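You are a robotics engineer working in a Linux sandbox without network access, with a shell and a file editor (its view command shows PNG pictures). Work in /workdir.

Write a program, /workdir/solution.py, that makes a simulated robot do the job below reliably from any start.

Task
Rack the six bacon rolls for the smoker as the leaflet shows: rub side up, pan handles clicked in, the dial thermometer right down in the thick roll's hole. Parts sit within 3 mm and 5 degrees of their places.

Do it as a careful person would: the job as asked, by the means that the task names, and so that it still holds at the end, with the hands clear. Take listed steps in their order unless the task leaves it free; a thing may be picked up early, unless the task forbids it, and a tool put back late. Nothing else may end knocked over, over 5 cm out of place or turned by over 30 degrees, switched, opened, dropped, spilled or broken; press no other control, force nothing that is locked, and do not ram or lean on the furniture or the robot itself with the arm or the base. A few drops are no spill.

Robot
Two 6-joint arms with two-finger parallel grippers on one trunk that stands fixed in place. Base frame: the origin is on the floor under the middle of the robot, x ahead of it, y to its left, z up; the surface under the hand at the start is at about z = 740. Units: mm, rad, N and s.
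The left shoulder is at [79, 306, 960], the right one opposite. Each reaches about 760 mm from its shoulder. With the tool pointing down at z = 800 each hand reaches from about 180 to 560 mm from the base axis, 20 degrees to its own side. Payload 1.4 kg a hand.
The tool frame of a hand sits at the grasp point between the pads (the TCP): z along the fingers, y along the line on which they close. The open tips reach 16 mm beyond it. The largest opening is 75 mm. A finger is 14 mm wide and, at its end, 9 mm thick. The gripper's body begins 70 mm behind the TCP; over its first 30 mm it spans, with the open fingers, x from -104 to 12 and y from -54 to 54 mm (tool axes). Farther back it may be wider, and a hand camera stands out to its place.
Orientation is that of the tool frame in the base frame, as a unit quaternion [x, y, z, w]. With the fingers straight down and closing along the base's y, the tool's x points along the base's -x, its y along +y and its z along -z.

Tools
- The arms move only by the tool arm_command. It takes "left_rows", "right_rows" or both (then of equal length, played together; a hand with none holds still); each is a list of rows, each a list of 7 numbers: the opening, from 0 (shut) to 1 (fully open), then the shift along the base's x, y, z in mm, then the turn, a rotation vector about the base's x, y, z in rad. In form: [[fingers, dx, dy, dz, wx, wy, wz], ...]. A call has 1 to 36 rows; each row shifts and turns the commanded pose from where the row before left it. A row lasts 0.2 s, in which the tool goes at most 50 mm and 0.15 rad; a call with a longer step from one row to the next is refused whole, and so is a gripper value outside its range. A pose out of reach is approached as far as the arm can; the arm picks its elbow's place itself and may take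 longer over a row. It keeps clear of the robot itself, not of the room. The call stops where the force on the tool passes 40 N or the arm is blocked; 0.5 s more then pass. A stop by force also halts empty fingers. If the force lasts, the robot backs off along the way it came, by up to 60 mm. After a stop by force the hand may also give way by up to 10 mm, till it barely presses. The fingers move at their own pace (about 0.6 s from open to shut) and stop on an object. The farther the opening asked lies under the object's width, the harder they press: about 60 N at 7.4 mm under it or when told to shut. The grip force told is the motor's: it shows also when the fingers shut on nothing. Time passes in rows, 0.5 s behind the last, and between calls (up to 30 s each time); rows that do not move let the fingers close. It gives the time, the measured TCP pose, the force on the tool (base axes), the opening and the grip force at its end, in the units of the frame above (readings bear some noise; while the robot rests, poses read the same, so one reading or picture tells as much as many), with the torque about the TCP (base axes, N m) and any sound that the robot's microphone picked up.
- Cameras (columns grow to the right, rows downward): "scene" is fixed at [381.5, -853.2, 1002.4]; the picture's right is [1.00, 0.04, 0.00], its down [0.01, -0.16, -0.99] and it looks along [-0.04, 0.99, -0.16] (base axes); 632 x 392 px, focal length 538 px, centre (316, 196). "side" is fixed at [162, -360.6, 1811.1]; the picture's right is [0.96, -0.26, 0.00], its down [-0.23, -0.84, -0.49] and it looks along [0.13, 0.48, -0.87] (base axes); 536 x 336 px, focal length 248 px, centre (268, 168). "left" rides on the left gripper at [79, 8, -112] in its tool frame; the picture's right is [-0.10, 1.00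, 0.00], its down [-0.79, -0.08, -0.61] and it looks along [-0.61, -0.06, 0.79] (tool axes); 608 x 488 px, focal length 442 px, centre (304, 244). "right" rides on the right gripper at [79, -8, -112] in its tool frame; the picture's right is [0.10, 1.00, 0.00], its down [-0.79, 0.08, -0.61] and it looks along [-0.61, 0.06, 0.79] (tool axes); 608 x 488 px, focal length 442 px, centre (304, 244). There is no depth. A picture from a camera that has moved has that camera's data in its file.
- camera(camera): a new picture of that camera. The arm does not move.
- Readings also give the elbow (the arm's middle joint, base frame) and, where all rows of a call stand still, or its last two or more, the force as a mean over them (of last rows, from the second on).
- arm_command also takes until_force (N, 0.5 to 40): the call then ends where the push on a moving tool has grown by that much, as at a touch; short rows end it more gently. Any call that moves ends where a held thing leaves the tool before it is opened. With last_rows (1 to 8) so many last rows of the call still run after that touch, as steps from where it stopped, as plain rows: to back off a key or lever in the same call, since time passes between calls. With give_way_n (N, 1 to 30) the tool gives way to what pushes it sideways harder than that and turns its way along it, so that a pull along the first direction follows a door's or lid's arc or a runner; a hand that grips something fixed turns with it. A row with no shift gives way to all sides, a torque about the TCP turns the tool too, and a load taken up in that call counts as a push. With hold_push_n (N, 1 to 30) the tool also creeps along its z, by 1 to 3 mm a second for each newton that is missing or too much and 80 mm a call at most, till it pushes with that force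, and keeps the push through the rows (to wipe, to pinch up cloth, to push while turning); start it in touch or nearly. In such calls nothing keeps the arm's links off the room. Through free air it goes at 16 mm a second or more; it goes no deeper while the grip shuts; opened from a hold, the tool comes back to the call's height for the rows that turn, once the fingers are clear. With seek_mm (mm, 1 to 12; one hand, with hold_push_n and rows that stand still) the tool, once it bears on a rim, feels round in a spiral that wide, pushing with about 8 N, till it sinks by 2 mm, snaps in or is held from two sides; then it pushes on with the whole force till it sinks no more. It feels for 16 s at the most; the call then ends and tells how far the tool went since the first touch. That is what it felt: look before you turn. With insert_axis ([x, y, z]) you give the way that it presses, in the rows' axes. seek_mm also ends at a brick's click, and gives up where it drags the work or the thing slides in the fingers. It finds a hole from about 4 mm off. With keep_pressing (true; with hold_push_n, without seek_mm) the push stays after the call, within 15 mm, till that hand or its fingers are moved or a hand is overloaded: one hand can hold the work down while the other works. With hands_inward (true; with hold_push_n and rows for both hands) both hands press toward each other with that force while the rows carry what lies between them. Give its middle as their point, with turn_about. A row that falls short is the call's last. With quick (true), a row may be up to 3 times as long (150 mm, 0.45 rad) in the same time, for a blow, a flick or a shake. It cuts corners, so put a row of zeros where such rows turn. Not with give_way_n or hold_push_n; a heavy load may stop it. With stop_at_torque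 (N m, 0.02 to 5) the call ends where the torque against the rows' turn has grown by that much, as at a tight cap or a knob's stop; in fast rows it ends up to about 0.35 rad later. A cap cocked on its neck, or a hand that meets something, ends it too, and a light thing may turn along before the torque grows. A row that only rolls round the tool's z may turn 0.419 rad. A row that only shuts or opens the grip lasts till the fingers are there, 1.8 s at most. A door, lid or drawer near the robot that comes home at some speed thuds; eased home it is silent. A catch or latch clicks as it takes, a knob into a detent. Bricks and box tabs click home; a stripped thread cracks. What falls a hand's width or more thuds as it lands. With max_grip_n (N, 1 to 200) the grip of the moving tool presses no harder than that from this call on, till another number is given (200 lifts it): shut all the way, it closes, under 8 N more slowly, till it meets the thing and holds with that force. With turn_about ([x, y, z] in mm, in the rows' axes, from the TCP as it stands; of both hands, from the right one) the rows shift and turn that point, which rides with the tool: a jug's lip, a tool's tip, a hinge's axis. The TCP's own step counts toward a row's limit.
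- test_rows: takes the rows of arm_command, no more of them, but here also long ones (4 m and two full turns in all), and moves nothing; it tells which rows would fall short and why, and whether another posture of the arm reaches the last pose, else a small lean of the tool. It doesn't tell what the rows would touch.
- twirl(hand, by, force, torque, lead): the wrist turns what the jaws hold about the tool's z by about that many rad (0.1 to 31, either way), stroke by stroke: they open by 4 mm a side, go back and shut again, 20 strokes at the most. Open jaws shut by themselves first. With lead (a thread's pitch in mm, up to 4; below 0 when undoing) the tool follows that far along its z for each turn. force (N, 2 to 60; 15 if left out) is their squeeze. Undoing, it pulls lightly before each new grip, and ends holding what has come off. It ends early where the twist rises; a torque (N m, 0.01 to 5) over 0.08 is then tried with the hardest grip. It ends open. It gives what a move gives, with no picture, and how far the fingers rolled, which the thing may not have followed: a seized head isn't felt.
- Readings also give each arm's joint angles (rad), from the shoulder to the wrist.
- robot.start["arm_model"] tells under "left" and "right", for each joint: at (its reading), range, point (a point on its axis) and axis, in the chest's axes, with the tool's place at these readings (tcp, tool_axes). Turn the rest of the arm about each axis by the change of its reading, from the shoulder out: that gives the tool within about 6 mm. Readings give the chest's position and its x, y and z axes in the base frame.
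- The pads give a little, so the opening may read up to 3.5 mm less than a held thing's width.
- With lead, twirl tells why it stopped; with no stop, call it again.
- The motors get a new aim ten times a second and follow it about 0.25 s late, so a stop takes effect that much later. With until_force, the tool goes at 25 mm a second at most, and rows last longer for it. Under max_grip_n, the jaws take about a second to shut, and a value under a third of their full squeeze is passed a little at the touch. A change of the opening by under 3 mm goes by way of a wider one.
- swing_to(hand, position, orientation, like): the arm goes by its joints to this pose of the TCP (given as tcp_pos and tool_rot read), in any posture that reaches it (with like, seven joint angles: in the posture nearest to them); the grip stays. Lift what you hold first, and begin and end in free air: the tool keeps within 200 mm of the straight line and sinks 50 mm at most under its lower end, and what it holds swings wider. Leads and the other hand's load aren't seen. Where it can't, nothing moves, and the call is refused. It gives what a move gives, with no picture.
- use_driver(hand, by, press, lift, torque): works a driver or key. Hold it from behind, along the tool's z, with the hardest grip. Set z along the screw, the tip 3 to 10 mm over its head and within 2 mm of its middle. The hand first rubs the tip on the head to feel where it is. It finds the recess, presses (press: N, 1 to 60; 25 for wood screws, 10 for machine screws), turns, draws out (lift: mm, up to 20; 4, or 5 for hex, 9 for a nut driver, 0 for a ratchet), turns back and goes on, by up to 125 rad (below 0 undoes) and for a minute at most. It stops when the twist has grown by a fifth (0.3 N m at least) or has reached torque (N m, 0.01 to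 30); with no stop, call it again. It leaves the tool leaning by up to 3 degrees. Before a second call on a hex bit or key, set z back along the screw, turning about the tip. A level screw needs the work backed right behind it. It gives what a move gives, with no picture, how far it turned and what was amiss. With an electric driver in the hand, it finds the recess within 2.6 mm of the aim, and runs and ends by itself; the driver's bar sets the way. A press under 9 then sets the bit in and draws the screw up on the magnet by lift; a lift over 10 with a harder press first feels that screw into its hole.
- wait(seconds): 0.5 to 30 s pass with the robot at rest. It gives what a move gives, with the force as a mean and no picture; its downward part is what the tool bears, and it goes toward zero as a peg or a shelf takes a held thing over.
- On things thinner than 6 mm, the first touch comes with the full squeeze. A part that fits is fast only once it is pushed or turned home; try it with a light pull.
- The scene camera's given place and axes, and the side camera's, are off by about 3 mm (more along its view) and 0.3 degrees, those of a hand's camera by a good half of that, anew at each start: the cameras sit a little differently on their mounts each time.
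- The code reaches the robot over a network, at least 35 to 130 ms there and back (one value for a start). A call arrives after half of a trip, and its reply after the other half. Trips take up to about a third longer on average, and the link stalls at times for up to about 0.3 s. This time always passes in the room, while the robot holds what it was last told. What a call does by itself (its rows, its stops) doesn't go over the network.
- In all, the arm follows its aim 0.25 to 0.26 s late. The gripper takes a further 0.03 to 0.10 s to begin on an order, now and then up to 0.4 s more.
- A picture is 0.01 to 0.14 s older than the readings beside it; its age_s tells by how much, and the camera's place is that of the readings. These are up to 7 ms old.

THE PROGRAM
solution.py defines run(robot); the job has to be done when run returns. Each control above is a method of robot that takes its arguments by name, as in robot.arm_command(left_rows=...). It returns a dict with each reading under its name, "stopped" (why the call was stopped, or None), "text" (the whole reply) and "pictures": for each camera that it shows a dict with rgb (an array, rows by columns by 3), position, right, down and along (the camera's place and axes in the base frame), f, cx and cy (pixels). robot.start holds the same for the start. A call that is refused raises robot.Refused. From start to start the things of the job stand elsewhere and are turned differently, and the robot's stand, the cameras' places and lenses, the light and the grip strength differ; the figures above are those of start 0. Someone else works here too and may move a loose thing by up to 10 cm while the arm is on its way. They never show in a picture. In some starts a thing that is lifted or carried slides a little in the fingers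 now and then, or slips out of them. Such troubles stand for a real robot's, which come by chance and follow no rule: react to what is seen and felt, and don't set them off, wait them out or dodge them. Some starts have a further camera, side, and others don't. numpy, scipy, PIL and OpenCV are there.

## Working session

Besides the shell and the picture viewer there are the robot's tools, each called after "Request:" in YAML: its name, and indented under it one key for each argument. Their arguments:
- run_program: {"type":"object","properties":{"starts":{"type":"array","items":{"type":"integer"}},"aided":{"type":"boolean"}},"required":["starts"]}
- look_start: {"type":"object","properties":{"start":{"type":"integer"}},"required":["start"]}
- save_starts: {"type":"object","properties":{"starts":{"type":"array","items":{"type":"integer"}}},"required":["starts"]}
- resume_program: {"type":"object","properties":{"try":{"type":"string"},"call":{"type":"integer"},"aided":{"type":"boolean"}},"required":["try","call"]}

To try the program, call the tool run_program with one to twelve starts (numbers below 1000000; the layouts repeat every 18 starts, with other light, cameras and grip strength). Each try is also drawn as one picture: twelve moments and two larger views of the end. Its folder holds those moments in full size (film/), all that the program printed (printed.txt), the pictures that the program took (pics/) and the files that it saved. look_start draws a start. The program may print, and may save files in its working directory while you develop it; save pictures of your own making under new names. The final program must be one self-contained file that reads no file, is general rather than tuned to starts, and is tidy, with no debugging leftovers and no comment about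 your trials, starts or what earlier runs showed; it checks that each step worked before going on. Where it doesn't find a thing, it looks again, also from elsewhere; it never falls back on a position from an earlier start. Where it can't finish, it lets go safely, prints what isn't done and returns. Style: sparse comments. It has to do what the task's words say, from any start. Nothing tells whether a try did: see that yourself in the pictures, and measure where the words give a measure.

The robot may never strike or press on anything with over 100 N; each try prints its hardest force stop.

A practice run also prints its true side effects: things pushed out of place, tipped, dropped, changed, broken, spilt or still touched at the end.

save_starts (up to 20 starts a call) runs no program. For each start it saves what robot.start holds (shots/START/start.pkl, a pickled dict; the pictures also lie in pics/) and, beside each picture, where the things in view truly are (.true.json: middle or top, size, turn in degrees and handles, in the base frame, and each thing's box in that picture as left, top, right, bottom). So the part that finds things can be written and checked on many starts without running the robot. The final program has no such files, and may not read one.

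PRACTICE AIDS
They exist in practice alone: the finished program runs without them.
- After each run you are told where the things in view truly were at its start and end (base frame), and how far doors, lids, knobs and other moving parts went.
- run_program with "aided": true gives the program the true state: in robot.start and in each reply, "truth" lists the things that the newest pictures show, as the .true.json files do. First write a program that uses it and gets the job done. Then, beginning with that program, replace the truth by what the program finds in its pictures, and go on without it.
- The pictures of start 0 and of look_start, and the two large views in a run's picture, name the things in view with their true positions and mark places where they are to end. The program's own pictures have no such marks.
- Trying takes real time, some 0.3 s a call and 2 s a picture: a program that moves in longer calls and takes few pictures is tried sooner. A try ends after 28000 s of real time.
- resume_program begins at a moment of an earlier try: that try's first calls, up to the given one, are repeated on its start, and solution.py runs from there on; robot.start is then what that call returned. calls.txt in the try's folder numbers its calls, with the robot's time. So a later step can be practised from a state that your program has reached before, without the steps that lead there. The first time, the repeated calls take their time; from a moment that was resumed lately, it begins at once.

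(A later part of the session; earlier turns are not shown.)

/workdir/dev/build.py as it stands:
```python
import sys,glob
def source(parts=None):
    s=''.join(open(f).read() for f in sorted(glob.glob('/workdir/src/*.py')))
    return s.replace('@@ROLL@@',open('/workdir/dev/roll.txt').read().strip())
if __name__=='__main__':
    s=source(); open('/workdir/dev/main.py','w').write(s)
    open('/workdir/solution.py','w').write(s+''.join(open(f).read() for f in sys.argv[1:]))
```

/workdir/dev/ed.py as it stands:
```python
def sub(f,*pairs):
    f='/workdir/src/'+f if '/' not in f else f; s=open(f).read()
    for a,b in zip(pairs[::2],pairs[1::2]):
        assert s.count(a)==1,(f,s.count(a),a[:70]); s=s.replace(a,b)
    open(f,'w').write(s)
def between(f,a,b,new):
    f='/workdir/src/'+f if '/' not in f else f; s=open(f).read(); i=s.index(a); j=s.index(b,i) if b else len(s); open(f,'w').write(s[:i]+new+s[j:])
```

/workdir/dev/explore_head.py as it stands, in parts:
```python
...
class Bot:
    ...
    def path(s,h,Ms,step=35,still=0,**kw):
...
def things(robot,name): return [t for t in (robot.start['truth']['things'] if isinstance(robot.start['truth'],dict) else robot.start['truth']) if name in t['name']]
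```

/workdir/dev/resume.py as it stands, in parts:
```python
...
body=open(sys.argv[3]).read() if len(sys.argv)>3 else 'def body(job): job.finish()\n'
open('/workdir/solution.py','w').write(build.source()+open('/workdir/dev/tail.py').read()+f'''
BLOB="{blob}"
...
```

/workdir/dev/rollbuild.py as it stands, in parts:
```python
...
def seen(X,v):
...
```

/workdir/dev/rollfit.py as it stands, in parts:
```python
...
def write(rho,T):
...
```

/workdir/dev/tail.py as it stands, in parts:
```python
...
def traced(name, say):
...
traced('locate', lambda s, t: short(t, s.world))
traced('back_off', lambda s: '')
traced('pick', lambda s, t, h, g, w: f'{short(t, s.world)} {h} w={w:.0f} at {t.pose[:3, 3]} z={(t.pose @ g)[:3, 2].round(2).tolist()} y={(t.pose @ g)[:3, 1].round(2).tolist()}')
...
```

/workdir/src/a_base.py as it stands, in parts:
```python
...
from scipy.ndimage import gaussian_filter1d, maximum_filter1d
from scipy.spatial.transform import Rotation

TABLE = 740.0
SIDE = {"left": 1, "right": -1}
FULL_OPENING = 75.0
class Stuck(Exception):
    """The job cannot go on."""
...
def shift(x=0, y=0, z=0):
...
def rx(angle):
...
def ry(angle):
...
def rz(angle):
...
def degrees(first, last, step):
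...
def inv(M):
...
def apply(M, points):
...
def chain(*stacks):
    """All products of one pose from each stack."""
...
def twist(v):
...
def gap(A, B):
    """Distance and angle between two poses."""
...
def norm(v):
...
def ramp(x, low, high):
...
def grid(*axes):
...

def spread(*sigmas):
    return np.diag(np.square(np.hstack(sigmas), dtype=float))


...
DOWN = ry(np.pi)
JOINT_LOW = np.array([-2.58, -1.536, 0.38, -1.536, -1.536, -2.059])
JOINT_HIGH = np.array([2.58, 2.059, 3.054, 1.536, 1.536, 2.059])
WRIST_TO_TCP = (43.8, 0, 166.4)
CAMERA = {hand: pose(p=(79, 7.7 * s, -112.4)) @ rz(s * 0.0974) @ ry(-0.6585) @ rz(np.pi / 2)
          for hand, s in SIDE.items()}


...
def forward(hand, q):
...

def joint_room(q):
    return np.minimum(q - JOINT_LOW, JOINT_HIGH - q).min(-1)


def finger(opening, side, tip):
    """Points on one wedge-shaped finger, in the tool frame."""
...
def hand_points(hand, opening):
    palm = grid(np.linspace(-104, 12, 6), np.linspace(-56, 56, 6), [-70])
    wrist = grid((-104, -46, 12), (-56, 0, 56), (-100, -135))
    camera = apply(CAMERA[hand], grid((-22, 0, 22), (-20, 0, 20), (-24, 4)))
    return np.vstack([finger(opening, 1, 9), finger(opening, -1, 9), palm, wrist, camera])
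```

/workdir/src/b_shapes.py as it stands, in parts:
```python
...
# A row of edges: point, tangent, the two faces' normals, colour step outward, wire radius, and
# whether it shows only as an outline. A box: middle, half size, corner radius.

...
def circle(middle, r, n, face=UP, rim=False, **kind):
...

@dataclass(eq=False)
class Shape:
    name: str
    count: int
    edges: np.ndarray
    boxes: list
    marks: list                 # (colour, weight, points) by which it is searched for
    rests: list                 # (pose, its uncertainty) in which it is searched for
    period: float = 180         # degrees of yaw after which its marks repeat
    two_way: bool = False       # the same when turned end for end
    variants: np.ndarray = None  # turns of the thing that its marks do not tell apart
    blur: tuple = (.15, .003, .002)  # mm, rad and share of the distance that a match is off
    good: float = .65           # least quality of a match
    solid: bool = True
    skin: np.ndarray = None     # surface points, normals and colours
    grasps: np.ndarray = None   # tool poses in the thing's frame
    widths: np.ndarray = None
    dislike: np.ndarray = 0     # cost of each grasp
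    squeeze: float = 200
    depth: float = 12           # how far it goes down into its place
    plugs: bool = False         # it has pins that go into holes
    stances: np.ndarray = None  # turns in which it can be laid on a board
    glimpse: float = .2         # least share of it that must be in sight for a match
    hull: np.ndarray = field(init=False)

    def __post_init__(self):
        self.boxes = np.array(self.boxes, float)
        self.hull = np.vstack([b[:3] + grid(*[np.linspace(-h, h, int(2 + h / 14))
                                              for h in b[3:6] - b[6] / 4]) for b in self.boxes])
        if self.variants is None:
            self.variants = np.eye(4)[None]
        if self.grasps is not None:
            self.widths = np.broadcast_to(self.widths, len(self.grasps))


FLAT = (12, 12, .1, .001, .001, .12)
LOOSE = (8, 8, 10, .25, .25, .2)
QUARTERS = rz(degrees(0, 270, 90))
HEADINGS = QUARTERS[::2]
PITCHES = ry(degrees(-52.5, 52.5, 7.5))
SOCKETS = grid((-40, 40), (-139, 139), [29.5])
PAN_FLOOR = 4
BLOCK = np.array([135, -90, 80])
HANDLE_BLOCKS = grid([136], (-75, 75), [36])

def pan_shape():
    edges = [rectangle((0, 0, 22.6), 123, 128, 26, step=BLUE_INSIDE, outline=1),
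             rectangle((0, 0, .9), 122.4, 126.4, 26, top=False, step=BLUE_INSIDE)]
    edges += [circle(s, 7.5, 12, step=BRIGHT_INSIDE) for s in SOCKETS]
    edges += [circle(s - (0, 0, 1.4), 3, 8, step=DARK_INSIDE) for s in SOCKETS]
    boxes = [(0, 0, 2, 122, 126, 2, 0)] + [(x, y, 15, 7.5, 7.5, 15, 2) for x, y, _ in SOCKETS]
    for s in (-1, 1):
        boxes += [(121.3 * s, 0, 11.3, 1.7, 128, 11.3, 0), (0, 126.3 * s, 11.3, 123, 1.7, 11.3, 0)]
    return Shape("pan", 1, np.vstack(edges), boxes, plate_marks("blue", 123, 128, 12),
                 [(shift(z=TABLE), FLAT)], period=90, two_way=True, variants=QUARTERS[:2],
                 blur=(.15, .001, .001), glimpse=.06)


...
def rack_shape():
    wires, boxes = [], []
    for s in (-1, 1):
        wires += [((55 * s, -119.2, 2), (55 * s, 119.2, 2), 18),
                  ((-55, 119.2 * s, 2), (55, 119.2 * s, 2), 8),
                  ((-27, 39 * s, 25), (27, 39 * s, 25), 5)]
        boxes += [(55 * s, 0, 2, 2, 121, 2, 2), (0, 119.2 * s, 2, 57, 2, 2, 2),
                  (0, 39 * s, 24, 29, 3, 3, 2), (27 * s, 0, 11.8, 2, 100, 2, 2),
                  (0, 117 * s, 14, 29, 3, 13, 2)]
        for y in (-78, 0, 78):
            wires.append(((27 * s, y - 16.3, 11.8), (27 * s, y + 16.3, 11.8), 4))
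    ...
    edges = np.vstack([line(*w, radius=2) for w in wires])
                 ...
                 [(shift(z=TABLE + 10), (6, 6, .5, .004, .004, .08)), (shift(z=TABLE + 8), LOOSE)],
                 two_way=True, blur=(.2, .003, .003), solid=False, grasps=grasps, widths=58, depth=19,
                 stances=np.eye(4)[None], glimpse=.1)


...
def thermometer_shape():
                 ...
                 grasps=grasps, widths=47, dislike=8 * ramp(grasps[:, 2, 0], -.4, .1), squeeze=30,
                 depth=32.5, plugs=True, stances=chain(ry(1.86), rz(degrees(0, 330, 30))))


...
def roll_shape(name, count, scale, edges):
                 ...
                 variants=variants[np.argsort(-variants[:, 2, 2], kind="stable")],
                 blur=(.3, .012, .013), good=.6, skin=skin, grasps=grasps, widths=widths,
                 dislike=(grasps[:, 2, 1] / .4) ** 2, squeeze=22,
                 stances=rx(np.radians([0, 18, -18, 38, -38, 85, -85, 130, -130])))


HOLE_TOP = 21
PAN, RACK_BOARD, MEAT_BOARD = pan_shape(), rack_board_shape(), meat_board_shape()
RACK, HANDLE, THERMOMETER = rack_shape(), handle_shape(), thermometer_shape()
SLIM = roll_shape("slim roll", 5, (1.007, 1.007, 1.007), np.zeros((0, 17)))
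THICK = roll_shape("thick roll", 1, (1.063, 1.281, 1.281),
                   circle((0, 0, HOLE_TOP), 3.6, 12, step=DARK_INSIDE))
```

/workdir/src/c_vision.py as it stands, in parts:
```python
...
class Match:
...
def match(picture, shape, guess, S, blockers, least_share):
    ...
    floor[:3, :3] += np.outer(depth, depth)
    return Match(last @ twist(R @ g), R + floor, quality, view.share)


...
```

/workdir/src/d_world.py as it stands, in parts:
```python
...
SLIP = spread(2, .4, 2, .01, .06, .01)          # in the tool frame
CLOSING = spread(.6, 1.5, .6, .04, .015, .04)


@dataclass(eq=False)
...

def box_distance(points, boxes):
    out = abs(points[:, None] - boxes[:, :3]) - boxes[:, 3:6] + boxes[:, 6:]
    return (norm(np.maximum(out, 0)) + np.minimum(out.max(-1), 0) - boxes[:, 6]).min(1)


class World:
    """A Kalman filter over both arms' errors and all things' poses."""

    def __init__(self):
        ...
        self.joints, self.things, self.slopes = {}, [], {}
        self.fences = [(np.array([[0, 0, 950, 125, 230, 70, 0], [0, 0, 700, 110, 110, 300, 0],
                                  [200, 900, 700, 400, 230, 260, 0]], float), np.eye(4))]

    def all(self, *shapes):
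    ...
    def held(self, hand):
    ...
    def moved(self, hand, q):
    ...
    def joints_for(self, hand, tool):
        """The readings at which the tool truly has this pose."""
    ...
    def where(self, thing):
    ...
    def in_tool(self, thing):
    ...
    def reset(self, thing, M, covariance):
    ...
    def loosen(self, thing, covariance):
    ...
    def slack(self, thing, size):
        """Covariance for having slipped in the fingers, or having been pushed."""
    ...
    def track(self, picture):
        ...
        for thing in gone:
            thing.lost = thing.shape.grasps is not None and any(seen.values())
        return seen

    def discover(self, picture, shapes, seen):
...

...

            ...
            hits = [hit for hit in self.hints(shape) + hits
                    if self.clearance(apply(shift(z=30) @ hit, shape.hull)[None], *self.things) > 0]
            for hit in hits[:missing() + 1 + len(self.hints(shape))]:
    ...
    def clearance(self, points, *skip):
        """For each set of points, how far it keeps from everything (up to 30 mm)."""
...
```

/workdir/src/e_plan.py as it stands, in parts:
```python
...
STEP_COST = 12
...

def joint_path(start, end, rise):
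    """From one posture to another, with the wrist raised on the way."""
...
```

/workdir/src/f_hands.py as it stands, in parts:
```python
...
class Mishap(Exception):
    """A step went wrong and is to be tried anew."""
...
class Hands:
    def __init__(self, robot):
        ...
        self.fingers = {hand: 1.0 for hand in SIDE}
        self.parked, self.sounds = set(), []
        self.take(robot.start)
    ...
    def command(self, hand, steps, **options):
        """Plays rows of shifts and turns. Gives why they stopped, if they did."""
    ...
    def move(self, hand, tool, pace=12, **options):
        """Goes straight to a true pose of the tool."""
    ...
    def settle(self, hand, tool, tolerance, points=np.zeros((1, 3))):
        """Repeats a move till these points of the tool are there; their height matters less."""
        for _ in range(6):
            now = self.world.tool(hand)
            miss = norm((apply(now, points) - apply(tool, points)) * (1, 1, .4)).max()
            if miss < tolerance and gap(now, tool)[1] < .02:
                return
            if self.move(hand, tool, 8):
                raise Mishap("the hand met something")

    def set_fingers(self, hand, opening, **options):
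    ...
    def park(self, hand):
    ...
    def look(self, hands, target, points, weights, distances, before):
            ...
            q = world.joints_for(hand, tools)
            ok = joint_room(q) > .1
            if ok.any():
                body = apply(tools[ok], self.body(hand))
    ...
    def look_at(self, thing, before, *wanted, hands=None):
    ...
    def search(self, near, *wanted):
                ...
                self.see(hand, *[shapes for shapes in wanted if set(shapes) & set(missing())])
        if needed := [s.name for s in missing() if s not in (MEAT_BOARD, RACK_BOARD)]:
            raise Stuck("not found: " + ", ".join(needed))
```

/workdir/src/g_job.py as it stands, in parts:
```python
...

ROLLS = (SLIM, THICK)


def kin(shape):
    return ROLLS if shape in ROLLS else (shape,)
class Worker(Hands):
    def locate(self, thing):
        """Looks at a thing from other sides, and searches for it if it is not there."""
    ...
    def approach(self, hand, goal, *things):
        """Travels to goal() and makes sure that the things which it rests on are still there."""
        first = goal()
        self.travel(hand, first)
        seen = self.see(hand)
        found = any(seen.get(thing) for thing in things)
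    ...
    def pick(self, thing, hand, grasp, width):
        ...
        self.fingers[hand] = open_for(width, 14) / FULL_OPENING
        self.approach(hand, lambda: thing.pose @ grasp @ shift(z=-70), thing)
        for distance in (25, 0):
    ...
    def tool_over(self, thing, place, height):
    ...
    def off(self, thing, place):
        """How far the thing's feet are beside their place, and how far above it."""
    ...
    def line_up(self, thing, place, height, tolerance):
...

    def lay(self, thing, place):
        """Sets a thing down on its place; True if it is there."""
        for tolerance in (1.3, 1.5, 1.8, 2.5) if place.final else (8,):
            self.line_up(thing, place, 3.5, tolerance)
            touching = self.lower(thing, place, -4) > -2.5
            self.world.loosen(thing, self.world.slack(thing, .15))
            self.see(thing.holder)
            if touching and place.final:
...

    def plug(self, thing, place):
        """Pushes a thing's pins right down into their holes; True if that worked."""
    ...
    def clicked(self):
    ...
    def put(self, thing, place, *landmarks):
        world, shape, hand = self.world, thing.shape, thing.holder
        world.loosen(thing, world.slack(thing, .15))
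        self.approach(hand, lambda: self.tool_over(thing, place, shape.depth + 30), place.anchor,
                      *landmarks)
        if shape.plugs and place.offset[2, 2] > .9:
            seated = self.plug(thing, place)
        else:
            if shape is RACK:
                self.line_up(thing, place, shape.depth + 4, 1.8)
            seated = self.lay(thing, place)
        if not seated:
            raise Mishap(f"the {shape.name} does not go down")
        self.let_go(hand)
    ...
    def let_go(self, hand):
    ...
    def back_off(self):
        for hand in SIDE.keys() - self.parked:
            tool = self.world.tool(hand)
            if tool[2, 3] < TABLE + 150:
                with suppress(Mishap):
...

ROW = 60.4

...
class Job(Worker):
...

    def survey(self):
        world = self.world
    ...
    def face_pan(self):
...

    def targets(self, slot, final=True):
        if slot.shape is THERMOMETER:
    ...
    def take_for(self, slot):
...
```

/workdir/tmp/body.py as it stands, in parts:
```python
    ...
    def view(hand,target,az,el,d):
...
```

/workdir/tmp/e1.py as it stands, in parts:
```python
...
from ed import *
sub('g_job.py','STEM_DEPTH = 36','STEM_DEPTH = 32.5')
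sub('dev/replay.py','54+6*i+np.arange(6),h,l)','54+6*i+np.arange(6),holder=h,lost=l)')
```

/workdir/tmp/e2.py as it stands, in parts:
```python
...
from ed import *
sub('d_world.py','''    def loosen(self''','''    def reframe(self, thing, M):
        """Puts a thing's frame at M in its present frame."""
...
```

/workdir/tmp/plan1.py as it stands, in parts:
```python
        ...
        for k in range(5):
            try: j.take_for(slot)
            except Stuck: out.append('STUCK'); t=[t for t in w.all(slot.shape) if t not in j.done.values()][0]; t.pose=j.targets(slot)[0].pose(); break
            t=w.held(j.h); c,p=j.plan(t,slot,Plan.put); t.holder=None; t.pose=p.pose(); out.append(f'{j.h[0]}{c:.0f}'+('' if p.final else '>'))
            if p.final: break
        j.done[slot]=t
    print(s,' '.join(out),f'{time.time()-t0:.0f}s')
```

```bash
cd /workdir && python - <<'E'
import sys; sys.path.insert(0,'dev')
from ed import *
sub('a_base.py','JOINT_LOW = np.array([-2.58, -1.536, 0.38,','JOINT_LOW = np.array([-2.58, -1.536, 0.58,',
'''def spread(*sigmas):''','''def box_distance(points, boxes):
    """To the nearest box. A box is its middle, its half size and its corner radius."""
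    out = abs(points[..., None, :] - boxes[:, :3]) - boxes[:, 3:6] + boxes[:, 6:]
    return (norm(np.maximum(out, 0)) + np.minimum(out.max(-1), 0) - boxes[:, 6]).min(-1)


def spread(*sigmas):''',
'''WRIST_TO_TCP = (43.8, 0, 166.4)
''','''WRIST_TO_TCP = (43.8, 0, 166.4)
TRUNK = np.array([(0, 0, TABLE, 148, 414, 108, 0)]
                 + [(60, 300 * s, 930, 42, 42, 100, 30) for s in SIDE.values()])
''',
'''def joint_room(q):
    return np.minimum(q - JOINT_LOW, JOINT_HIGH - q).min(-1)


''','',
'''    return np.vstack([finger(opening, 1, 9), finger(opening, -1, 9), palm, wrist, camera])
''','''    return np.vstack([finger(opening, 1, 9), finger(opening, -1, 9), palm, wrist, camera])


def joint_room(q):
    return np.minimum(q - JOINT_LOW, JOINT_HIGH - q).min(-1)


def allowed(hand, q):
    """Whether the robot lets the hand come as near to its trunk as in these postures."""
    tools, points = forward(hand, q), hand_points(hand, 70)
    near, out = tools[:, 0, 3] < 360, np.ones(len(q), bool)
    corners = points[ConvexHull(points).vertices]
    out[near] = box_distance(apply(tools[near], corners), TRUNK).min(1) > 21
    return out
''','from scipy.spatial.transform','from scipy.spatial import ConvexHull\nfrom scipy.spatial.transform')
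sub('b_shapes.py',' A box: middle, half size, corner radius.','','blur=(.3, .012, .013), good=.6,','blur=(.3, .01, .008), good=.62,',
'''squeeze=22,
                 stances=rx(np.radians([0, 18, -18, 38, -38, 85, -85, 130, -130])))''','squeeze=22)',
'''depth=19,
                 stances=np.eye(4)[None], glimpse=.1)''','depth=19, glimpse=.1)',
'    stances: np.ndarray = None  # turns in which it can be laid on a board\n','',
', plugs=True, stances=chain(ry(1.86), rz(degrees(0, 330, 30))))',', plugs=True)',
'blur=(.15, .001, .001), glimpse=.06','blur=(.15, .001, .001), glimpse=.04')
sub('c_vision.py','''    return Match(last @ twist(R @ g), R + floor, quality, view.share)''','''    doubt = max(.85 / max(quality, .3), 1) ** 4 * max(.7 / view.share, 1)
    return Match(last @ twist(R @ g), R + doubt * floor, quality, view.share)''')
between('d_world.py','def box_distance','class World','')
between('d_world.py','        self.fences = [','\n    def all','''        self.fences = [(TRUNK, np.eye(4)), (SMOKER, np.eye(4))]
        self.sore = {hand: [] for hand in SIDE}     # tool poses at which something went wrong
''')
sub('d_world.py','CLOSING = spread(.6, 1.5, .6, .04, .015, .04)\n','CLOSING = spread(.6, 1.5, .6, .04, .015, .04)\nSMOKER = np.array([(200, 900, 700, 400, 230, 260, 0)])\n',
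'shape.hull)[None], *self.things) > 0]','shape.hull)[None], *self.things) > -20]',
'thing.lost = thing.shape.grasps is not None and any(seen.values())','thing.lost = thing.shape not in BOARDS and any(seen.values())')
sub('b_shapes.py','RACK, HANDLE, THERMOMETER = rack','BOARDS = RACK_BOARD, MEAT_BOARD\nRACK, HANDLE, THERMOMETER = rack')
open('src/b_shapes.py','a').write('ROLLS = SLIM, THICK\n')
between('e_plan.py','@dataclass(eq=False)\nclass Place','def joint_path','''@dataclass(eq=False)
class Place:
    anchor: Thing
    offset: np.ndarray
    final: bool = False
    cost: float = 0

    def pose(self, height=0):
        return self.anchor.pose @ shift(z=height) @ self.offset

    def feet(self, shape):
        heights = shape.hull @ self.offset[2, :3]
        return shape.hull[heights < heights.min() + 3]


def free_places(world, thing, board, stances=np.eye(4), drop=0):
    """Places at the roomiest spots on a board."""
    shape = thing.shape
    points = shape.hull if shape.skin is None else shape.skin[::7, :3]
    spots = grid(np.arange(-105, 106, 15), np.arange(-60, 61, 15), [12])
    reach = np.ptp(shape.hull, axis=0).max() / 2
    rings = np.vstack([circle((0, 0, 30), r, 16)[:, :3] for r in np.arange(10, reach + 30, 15)])
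    around = apply(board.pose, (spots[:, None] + rings).reshape(-1, 1, 3))
    room = world.clearance(around, thing).reshape(len(spots), -1).mean(1) - norm(spots) / 300
    offsets = []
    for _ in range(3):
        spot = spots[room.argmax()]
        room[norm(spots - spot) < 70] = -np.inf
        for M in chain(rz(degrees(0, 315, 45)), stances):
            offsets.append(shift(*spot[:2], 10 + drop - (points @ M[2, :3]).min()) @ M)
    clear = world.clearance(apply(board.pose @ shift(z=12) @ offsets, points), thing)
    return [Place(board, M) for M, c in zip(offsets, clear) if c > 8]


def lift(shape):
    return 80 if shape is THERMOMETER else shape.depth + 18


def open_for(width, room):
    return np.minimum(width + room, FULL_OPENING)


def grasp_costs(world, thing, hand, at, grasps, widths, room, leeway):
    """How awkward each grasp is, with the thing at each pose; inf where it cannot be done."""
    tools = (at[:, None] @ grasps).reshape(-1, 4, 4)
    openings = np.tile(open_for(widths, room), len(at))
    costs = np.full(len(tools), np.inf)
    i = np.flatnonzero((tools[:, 2, 2] < .1 * leeway - .3)
                       & (abs(tools[:, 2, 1]) < .72 + .1 * leeway))
    free = np.ones(len(i))
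    for height in (lift(thing.shape), 0):
        q = world.joints_for(hand, shift(z=height) @ tools[i])
        free = np.minimum(free, joint_room(q))
        ok = free > -.05 * leeway
        i, free, q = i[ok], free[ok], q[ok]
    shut = hand_points(hand, 0)
    slide = hand_points(hand, 1) - shut
    for part in np.array_split(np.arange(len(i)), 1 + len(i) // 2000):
        k = i[part]
        clear = world.clearance(apply(tools[k], shut + slide * openings[k, None, None]), thing)
        costs[k] = np.where((clear > .5 - 3.5 * leeway) & allowed(hand, q[part]), 0, np.inf) + (
            (np.arccos(-tools[k, 2, 2].clip(-1, 1)) / .5) ** 2 + (tools[k, 2, 1] / .2) ** 2
            + 5 * ramp(-free[part], -.25, 0) ** 2 + 4 * ramp(-clear, -8, 0) ** 2
            + 3 * np.maximum(-clear, 0))
    for sore in world.sore[hand]:
        far = norm(tools[i, :3, 3] - sore[:3, 3])
        turned_by = norm((tools[i] - sore)[:, :3, :3].reshape(-1, 9))
        costs[i] += 6 * np.exp(-(far / 30) ** 2 - (turned_by / .45) ** 2)
    return costs.reshape(len(at), len(grasps))


class Plan:
    """The cheapest way to bring a thing to a goal, setting it down at stops if need be."""

    def __init__(self, world, thing, goals, stops=(), leeway=0):
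        self.world, self.thing, self.places, self.leeway = world, thing, [*goals, *stops], leeway
        self.at = np.reshape([p.pose() for p in self.places], (-1, 4, 4))
        self.costs = self.all_costs(self.at, 10)
        self.to_go = np.array([p.cost for p in goals] + [np.inf] * len(stops))
        for _ in range(4 * bool(stops)):
            again = STEP_COST + (self.costs + self.onward()).min(1) + [p.cost for p in self.places]
            self.to_go = np.minimum(self.to_go, again)

    def all_costs(self, at, room):
        shape = self.thing.shape
        return np.hstack([grasp_costs(self.world, self.thing, hand, at, shape.grasps, shape.widths,
                                      room, self.leeway) + shape.dislike / 2 for hand in SIDE])

    def onward(self):
        return (self.costs + self.to_go[:, None]).min(0, initial=np.inf)

    def pick(self):
        """Cost, hand, grasp and width for taking the thing where it lies."""
        shape = self.thing.shape
        costs = self.all_costs(self.thing.pose[None], 14)[0] + self.onward()
        hand, k = divmod(costs.argmin(), len(shape.grasps))
        return costs.min(), list(SIDE)[hand], shape.grasps[k], shape.widths[k]

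    def put(self):
        """Cost and place for setting the thing down as it sits in the hand."""
        grasp = inv(self.world.in_tool(self.thing))[None]
        costs = grasp_costs(self.world, self.thing, self.thing.holder, self.at, grasp,
                            np.array([self.thing.width + 2]), 8, self.leeway + 1)[:, 0] + self.to_go
        return min(zip(costs, self.places), key=lambda pair: pair[0], default=(np.inf, None))


''')
sub('f_hands.py','''        for _ in range(6):
            now = self.world.tool(hand)
            miss = norm((apply(now, points) - apply(tool, points)) * (1, 1, .4)).max()
            if miss < tolerance and gap(now, tool)[1] < .02:
                return
            if self.move(hand, tool, 8):
                raise Mishap("the hand met something")
''','''        misses = []
        for _ in range(7):
            now = self.world.tool(hand)
            misses.append(norm((apply(now, points) - apply(tool, points)) * (1, 1, .4)).max())
            if misses[-1] < tolerance and gap(now, tool)[1] < .02:
                return
            if len(misses) > 3 and min(misses[-3:]) > tolerance + 3:
                raise Mishap("the hand does not get there")
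            if self.move(hand, tool, 8):
                raise Mishap("the hand met something")
''','ok = joint_room(q) > .1\n','ok = (joint_room(q) > .05) & allowed(hand, q)\n','if s not in (MEAT_BOARD, RACK_BOARD)]','if s not in BOARDS]',
'self.parked, self.sounds = set(), []','self.parked, self.sounds, self.last_goal = set(), [], None')
sub('g_job.py','''ROLLS = (SLIM, THICK)


''','','''        first = goal()
''','''        first = goal()
        self.last_goal = hand, first
''')
between('g_job.py','    def lay(self','    def plug','''    def lay(self, thing, place):
        """Brings a thing to just over its place, so that it drags nothing; True if it is there."""
        self.line_up(thing, place, thing.shape.depth + 4 if thing.shape is RACK else 9, 2.5)
        self.line_up(thing, place, 2, 1.2 if place.final else 4)
        return self.off(thing, place)[1] < 6

''')
sub('g_job.py','''        if shape.plugs and place.offset[2, 2] > .9:
            seated = self.plug(thing, place)
        else:
            if shape is RACK:
                self.line_up(thing, place, shape.depth + 4, 1.8)
            seated = self.lay(thing, place)
        if not seated:
            raise''','''        if not (self.plug if shape.plugs and place.offset[2, 2] > .9 else self.lay)(thing, place):
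            raise''',
'''        first = goal()
        self.last_goal = hand, first
''','''        first = goal()
''','''        self.approach(hand, lambda: thing.pose @ grasp @''','''        self.last_goal = hand, thing.pose @ grasp
        self.approach(hand, lambda: thing.pose @ grasp @''',
'''        world.loosen(thing, world.slack(thing, .15))
        self.approach(''','''        world.loosen(thing, world.slack(thing, .15))
        self.last_goal = hand, self.tool_over(thing, place, 0)
        self.approach(''',
'''        for hand in SIDE.keys() - self.parked:
            tool = self.world.tool(hand)
''','''        if self.last_goal:
            self.world.sore[self.last_goal[0]].append(self.last_goal[1])
        self.last_goal = None
        for hand in SIDE.keys() - self.parked:
            tool = self.world.tool(hand)
''')
between('g_job.py','ROW = 60.4','    def survey','''@dataclass(eq=False)
class Slot:
    name: str
    shape: Shape
    offset: np.ndarray          # in the pan, or for the thermometer in the thick roll
    on: "Slot" = None


ROW = 60.4
FAR_RACK = Slot("far rack", RACK, shift(ROW, 0, PAN_FLOOR))
NEAR_RACK = Slot("near rack", RACK, shift(-ROW, 0, PAN_FLOOR))
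THICK_ROLL = Slot("thick roll", THICK, shift(-ROW, 0, 41), NEAR_RACK)
STEPS = [[FAR_RACK, NEAR_RACK],
         [Slot("far right roll", SLIM, shift(ROW, -78, 36), FAR_RACK),
          Slot("far middle roll", SLIM, shift(ROW, 0, 36), FAR_RACK),
          Slot("far left roll", SLIM, shift(ROW, 78, 36), FAR_RACK),
          Slot("near right roll", SLIM, shift(-ROW, -78, 36), NEAR_RACK),
          Slot("near left roll", SLIM, shift(-ROW, 78, 36), NEAR_RACK)],
         [THICK_ROLL],
         [Slot("thermometer", THERMOMETER, shift(z=HOLE_TOP + 81 - THERMOMETER.depth), THICK_ROLL)],
         [Slot("left handle", HANDLE, shift(0, 139, 8)),
          Slot("right handle", HANDLE, shift(0, -139, 8))]]
SLOTS = sum(STEPS, [])


class Job(Worker):
    def __init__(self, robot):
        super().__init__(robot)
        self.done, self.tries = {}, Counter()

    @property
    def pan(self):
        return self.world.all(PAN)[0]

''')
between('g_job.py','    def targets(self',None,'''    def find_lost(self):
        """Searches for what has been moved. What was in the pan has gone along with it."""
        world, pan = self.world, self.pan
        if pan.lost or any(t.lost for t in self.done.values()):
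            old = pan.pose
            self.locate(pan)
            self.face_pan()
            if gap(old, pan.pose)[0] > 8:
                for thing in self.done.values():
                    if thing.lost or self.miss(thing, self.slot_of(thing)) > 2:
                        world.reset(thing, pan.pose @ inv(old) @ thing.pose, world.slack(thing, 3))
        for thing in world.things:
            if thing.lost:
                self.locate(thing)
        self.face_pan()

    def slot_of(self, thing):
        return next(slot for slot in self.done if self.done[slot] is thing)

    def targets(self, slot, final=True):
        if slot.shape is THERMOMETER:
            roll, = self.world.all(THICK)
            return [Place(roll, slot.offset @ M, final) for M in rz(degrees(0, 345, 15))]
        offset = slot.offset
        if slot.on in self.done:
            # A roll goes halfway between its place in the pan and its place on the rack.
            rack = inv(self.pan.pose) @ self.done[slot.on].pose
            cradle = rack @ (0, offset[1, 3] * np.sign(rack[1, 1]), 0, 1)
            offset = shift(*np.clip(cradle - offset[:, 3], -4, 4)[:2] / 2) @ offset
        return [Place(self.pan, offset @ M, final) for M in HEADINGS[:1 + slot.shape.two_way]]

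    def spare_places(self, thing, slot):
        """Where a thing can be set down, to be taken anew or by the other hand."""
        world, shape = self.world, thing.shape
        places = [place for other in SLOTS if shape.two_way and other.shape is shape
                  and other is not slot and other not in self.done
                  for place in self.targets(other, final=False)]
        for board in world.all(RACK_BOARD if shape.two_way else MEAT_BOARD):
            if shape is HANDLE:
                other, = (t.pose[:3, 3] for t in world.all(HANDLE) if t is not thing)
                places += [Place(board, M)
                           for M in chain(pose(p=HANDLE_BLOCKS - (0, 0, 22)), QUARTERS[1::2])
                           if norm(other - (board.pose @ M)[:3, 3]) > 60]
            elif shape is THERMOMETER:
                places += free_places(world, thing, board, chain(LYING, rz(degrees(0, 330, 30))))
            else:
                places += free_places(world, thing, board)
        return places

    def righting_places(self, thing):
        """Places at which a roll is more upright; from a small tilt it rolls back by itself."""
        places = [place for board in self.world.all(MEAT_BOARD) for place in
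                  free_places(self.world, thing, board, rx(degrees(-120, 120, 15)), drop=6)]
        for place in places:
            place.cost = 60 * max(np.arccos(place.offset[2, 2]) - .45, 0)
        return places

    def plan(self, thing, slot, choose):
        """The next move towards a slot, or with None to anywhere out of the way."""
        world = self.world
        if slot is None:
            return choose(Plan(world, thing, self.spare_places(thing, slot), leeway=1))
        if thing.shape in ROLLS and world.where(thing)[2, 2] < .7:
            return choose(Plan(world, thing, self.righting_places(thing)))
        choice = choose(Plan(world, thing, self.targets(slot)))
        if choice[0] > 2 * STEP_COST:
            choice = choose(Plan(world, thing, self.targets(slot), self.spare_places(thing, slot)))
        if choice[0] == np.inf:
            choice = choose(Plan(world, thing, self.targets(slot), self.spare_places(thing, slot), 1))
        return choice

    def miss(self, thing, slot):
        """How far a thing is off a slot, as a share of what is allowed."""
        far, angle = gap(np.array([p.pose() for p in self.targets(slot)]), self.world.where(thing))
        if slot.shape.plugs:
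            return far.min() / 6
        return np.maximum(far / 3, angle / np.radians(5)).min()

    def in_place(self, thing, slot, limit):
        """Whether a thing sits well enough; in doubt, it is looked at from other sides."""
        limit, before = min(limit + .05 * self.tries[slot], 1.15), []
        while limit < self.miss(thing, slot) < 2 and len(before) < 2:
            if self.look_at(thing, before) is None:
                break
        return self.miss(thing, slot) < limit

    def take(self, things, slot):
        """Picks up the thing that is the easiest to bring to the slot."""
        if len(things) > 1:
            things.sort(key=lambda t: Plan(self.world, t, self.targets(slot)).pick()[0])
        for thing in things:
            cost, *how = self.plan(thing, slot, Plan.pick)
            if cost < np.inf:
                return self.pick(thing, *how)
        raise Stuck(f"found no way to take the {things[0].shape.name}")

    def set_down(self, thing, slot):
        cost, place = self.plan(thing, slot, Plan.put)
        if cost == np.inf:
            cost, place = self.plan(thing, None, Plan.put)
        if cost == np.inf:
            raise Stuck(f"found no place for the {thing.shape.name}")
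        landmarks = [t for t in self.world.things
                     if t is not thing and not t.lost and place.anchor.shape is not THICK
                     and (t in self.done.values()) == (place.anchor is self.pan)]
        self.put(thing, place, *landmarks)
        if place.final:
            if self.in_place(thing, slot, .65) and (thing.shape is not HANDLE or self.clicked()):
                self.done[slot] = thing
            else:
                raise Mishap("it does not sit right")

    def work_on(self, slot):
        world = self.world
        self.find_lost()
        on_top = [s for s in SLOTS if s in self.done and s.on and slot in (s.on, s.on.on)]
        if not any(t.holder for t in world.things):
            if on_top:
                self.take([self.done.pop(on_top[-1])], None)
            else:
                loose = [t for t in world.all(slot.shape) if t not in self.done.values()]
                in_pan = [t for t in loose if abs((inv(self.pan.pose) @ t.pose)[:2, 3]).max() < 160]
                self.take(in_pan or loose, slot)
        thing, = (t for t in world.things if t.holder)
        self.set_down(thing, slot if thing.shape is slot.shape else None)

    def inspect(self, step):
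        """Looks over the work so far from both sides, and reopens the slots that are not right."""
        before = []
        for hand in SIDE:
            self.look_at(self.pan, before, hands=[hand])
        self.find_lost()
        for slot, thing in list(self.done.items()):
            if not self.in_place(thing, slot, .75 if slot in step else .95):
                print(f"{slot.name}: it is out of place")
                del self.done[slot]

    def finish(self):
        for step in STEPS:
            slots, checked = SLOTS[:SLOTS.index(step[-1]) + 1], False
            while (slot := next((s for s in slots if s not in self.done), None)) or not checked:
                if self.tries[slot] >= 14:
                    raise Stuck("too many tries")
                try:
                    self.work_on(slot) if slot else self.inspect(step)
                    checked = not slot
                except Mishap as mishap:
                    print(f"{slot.name if slot else 'check'}: {mishap}")
                    self.back_off()
                self.tries[slot] += 1

    def leave(self):
        """Sets down whatever is held, and takes the hands away."""
        for hand in SIDE:
            with suppress(Mishap, Stuck):
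                if self.world.held(hand):
                    self.set_down(self.world.held(hand), None)
            with suppress(Mishap, Stuck):
                if self.world.held(hand):
                    self.command(hand, np.tile((0, 0, -8, 0, 0, 0), (36, 1)), until_force=12)
                    self.let_go(hand)
        self.back_off()
        for hand in SIDE:
            with suppress(Mishap):
                self.park(hand)


def run(robot):
    job = Job(robot)
    try:
        job.survey()
        job.finish()
    except (Stuck, Mishap) as why:
        print(f"Stopped: {why}. Not done:", ", ".join(s.name for s in SLOTS if s not in job.done))
    job.leave()
''')
sub('g_job.py','def take(self, things','def take_one(self, things','self.take([self.done','self.take_one([self.done','self.take(in_pan','self.take_one(in_pan')
sub('b_shapes.py','PAN_FLOOR = 4\n','PAN_FLOOR = 4\nLYING = ry(1.86)                # a thermometer on its dial\'s rim and its tip\n')
sub('tmp/plan1.py','try: j.take_for(slot)','try: j.take_one([t for t in w.all(slot.shape) if t not in j.done.values()],slot)',"t.holder=None; t.pose=p.pose();","t.holder=None; t.pose=p.pose()\n            if t.shape in ROLLS and t.pose[2,2]>.7 and not p.final: t.pose=shift(*t.pose[:2,3],750+t.shape.boxes[0,5])@rz(np.arctan2(t.pose[1,0],t.pose[0,0]))\n           ")
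sub('dev/tail.py',"traced('back_off'","traced('inspect', lambda s, step: step[0].name)\ntraced('back_off'")
E
(python tmp/plan1.py 0 1 2 3 4 5 6 7 8 > tmp/p1.txt 2>&1 & python tmp/plan1.py 9 10 11 12 13 14 15 16 17 > tmp/p2.txt 2>&1; wait); cat tmp/p1.txt tmp/p2.txt
```

```text
0 r2 r1 l3 l3 l3 l3 l3 l17 l0 r8 r0 26s
1 r2 r1 l3 l3 l3 l3 l3 l12 l0 r3 r1 23s
2 r1 r1 l3 l3 l3 l3 l3 l3 l0 r6 r0 23s
3 r1 r1 l3 l3 l3 l3 l3 l3 l0 r1 r0 26s
4 r1 r1 l3 l3 l3 l3 l3 l3 l0 r6 r0 24s
5 r1 r1 l4 l3 l3 l3 l3 l8 l0 r0 r0 25s
6 l2 r1 l3 l3 l3 l3 l3 l4 l0 r8 r1 25s
7 r1 r1 l4 l3 l3 l3 l3 l3 l0 r0 r0 31s
8 r2 r1 l5 l4 l3 l3 l3 l13 l1 r3 r1 26s
9 r2 r1 l5 l4 l3 l3 l17> l3 l3 l1 r4 r1 24s
10 r1 r1 l3 l3 l3 l3 l3 l3 l0 r6 r0 24s
11 r22> l6 r1 l5 l4 l3 l3 l3 l17> l3 l2 r9 r3 21s
12 r1 r1 l4 l3 l3 l3 l3 l15> l3 l0 r1 r1 173s
13 r1 r1 l5 l3 l3 l3 l3 l3 l0 r2 r1 8s
14 r3 r1 l4 l3 l3 l3 l15> l3 l12 l1 r5 r1 12s
15 r1 r1 l4 l3 l3 l3 l3 l15> l3 STUCK r1 r0 25s
16 r18> l2 r2 l5 l3 l3 l3 l15> l3 l16> l3 l2 r11 r4 40s
17 r1 r1 l4 l3 l3 l3 l3 l3 l0 r1 r1 9s
```

```bash
cd /workdir && python - <<'E'
import sys; sys.path.insert(0,'dev')
from ed import *
between('e_plan.py','        self.costs = self.all_costs(self.at, 10)','    def put(self)','''        self.to_go = np.array([p.cost for p in goals] + [np.inf] * len(stops))
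        if stops:
            costs = self.costs(self.at, 10)
            for _ in range(3):
                onward = (costs + self.to_go[:, None]).min(0)
                self.to_go = np.minimum(self.to_go, STEP_COST + (costs + onward).min(1))

    def costs(self, at, room, which=slice(None)):
        """For each pose, the costs of the left hand's grasps and then of the right hand's."""
        shape = self.thing.shape
        return np.hstack([shape.dislike[which] / 2
                          + grasp_costs(self.world, self.thing, hand, at, shape.grasps[which],
                                        shape.widths[which], room, self.leeway) for hand in SIDE])

    def pick(self):
        """Cost, hand, grasp and width for taking the thing where it lies."""
        shape = self.thing.shape
        here = self.costs(self.thing.pose[None], 14).reshape(2, -1)
        which, useful = np.argsort(here.min(0))[:160], self.to_go < np.inf
        onward = self.costs(self.at[useful], 10, which) + self.to_go[useful, None]
        costs = here[:, which].ravel() + onward.min(0, initial=np.inf)
        hand, k = divmod(costs.argmin(), len(which))
        return costs.min(), list(SIDE)[hand], shape.grasps[which[k]], shape.widths[which[k]]

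''')
sub('b_shapes.py','            self.widths = np.broadcast_to(self.widths, len(self.grasps))\n','            self.widths = np.broadcast_to(self.widths, len(self.grasps))\n            self.dislike = np.broadcast_to(self.dislike, len(self.grasps))\n')
E
(python tmp/plan1.py 0 11 12 > tmp/p1.txt 2>&1 & python tmp/plan1.py 9 16 > tmp/p2.txt 2>&1; wait); cat tmp/p1.txt tmp/p2.txt; python dev/build.py dev/tail.py
```

```text
0 r2 r1 l3 l3 l3 l3 l3 l17 l0 r8 r0 23s
11 r22> l6 r1 l5 l4 l3 l3 l3 l17> l3 l2 r9 r3 18s
12 r1 r1 l4 l3 l3 l3 l3 l15> l3 l0 r1 r1 9s
9 r2 r1 l5 l4 l3 l3 l17> l3 l3 l1 r4 r1 23s
16 r18> l2 r2 l5 l3 l3 l3 l15> l3 l16> l3 l2 r11 r4 23s
```

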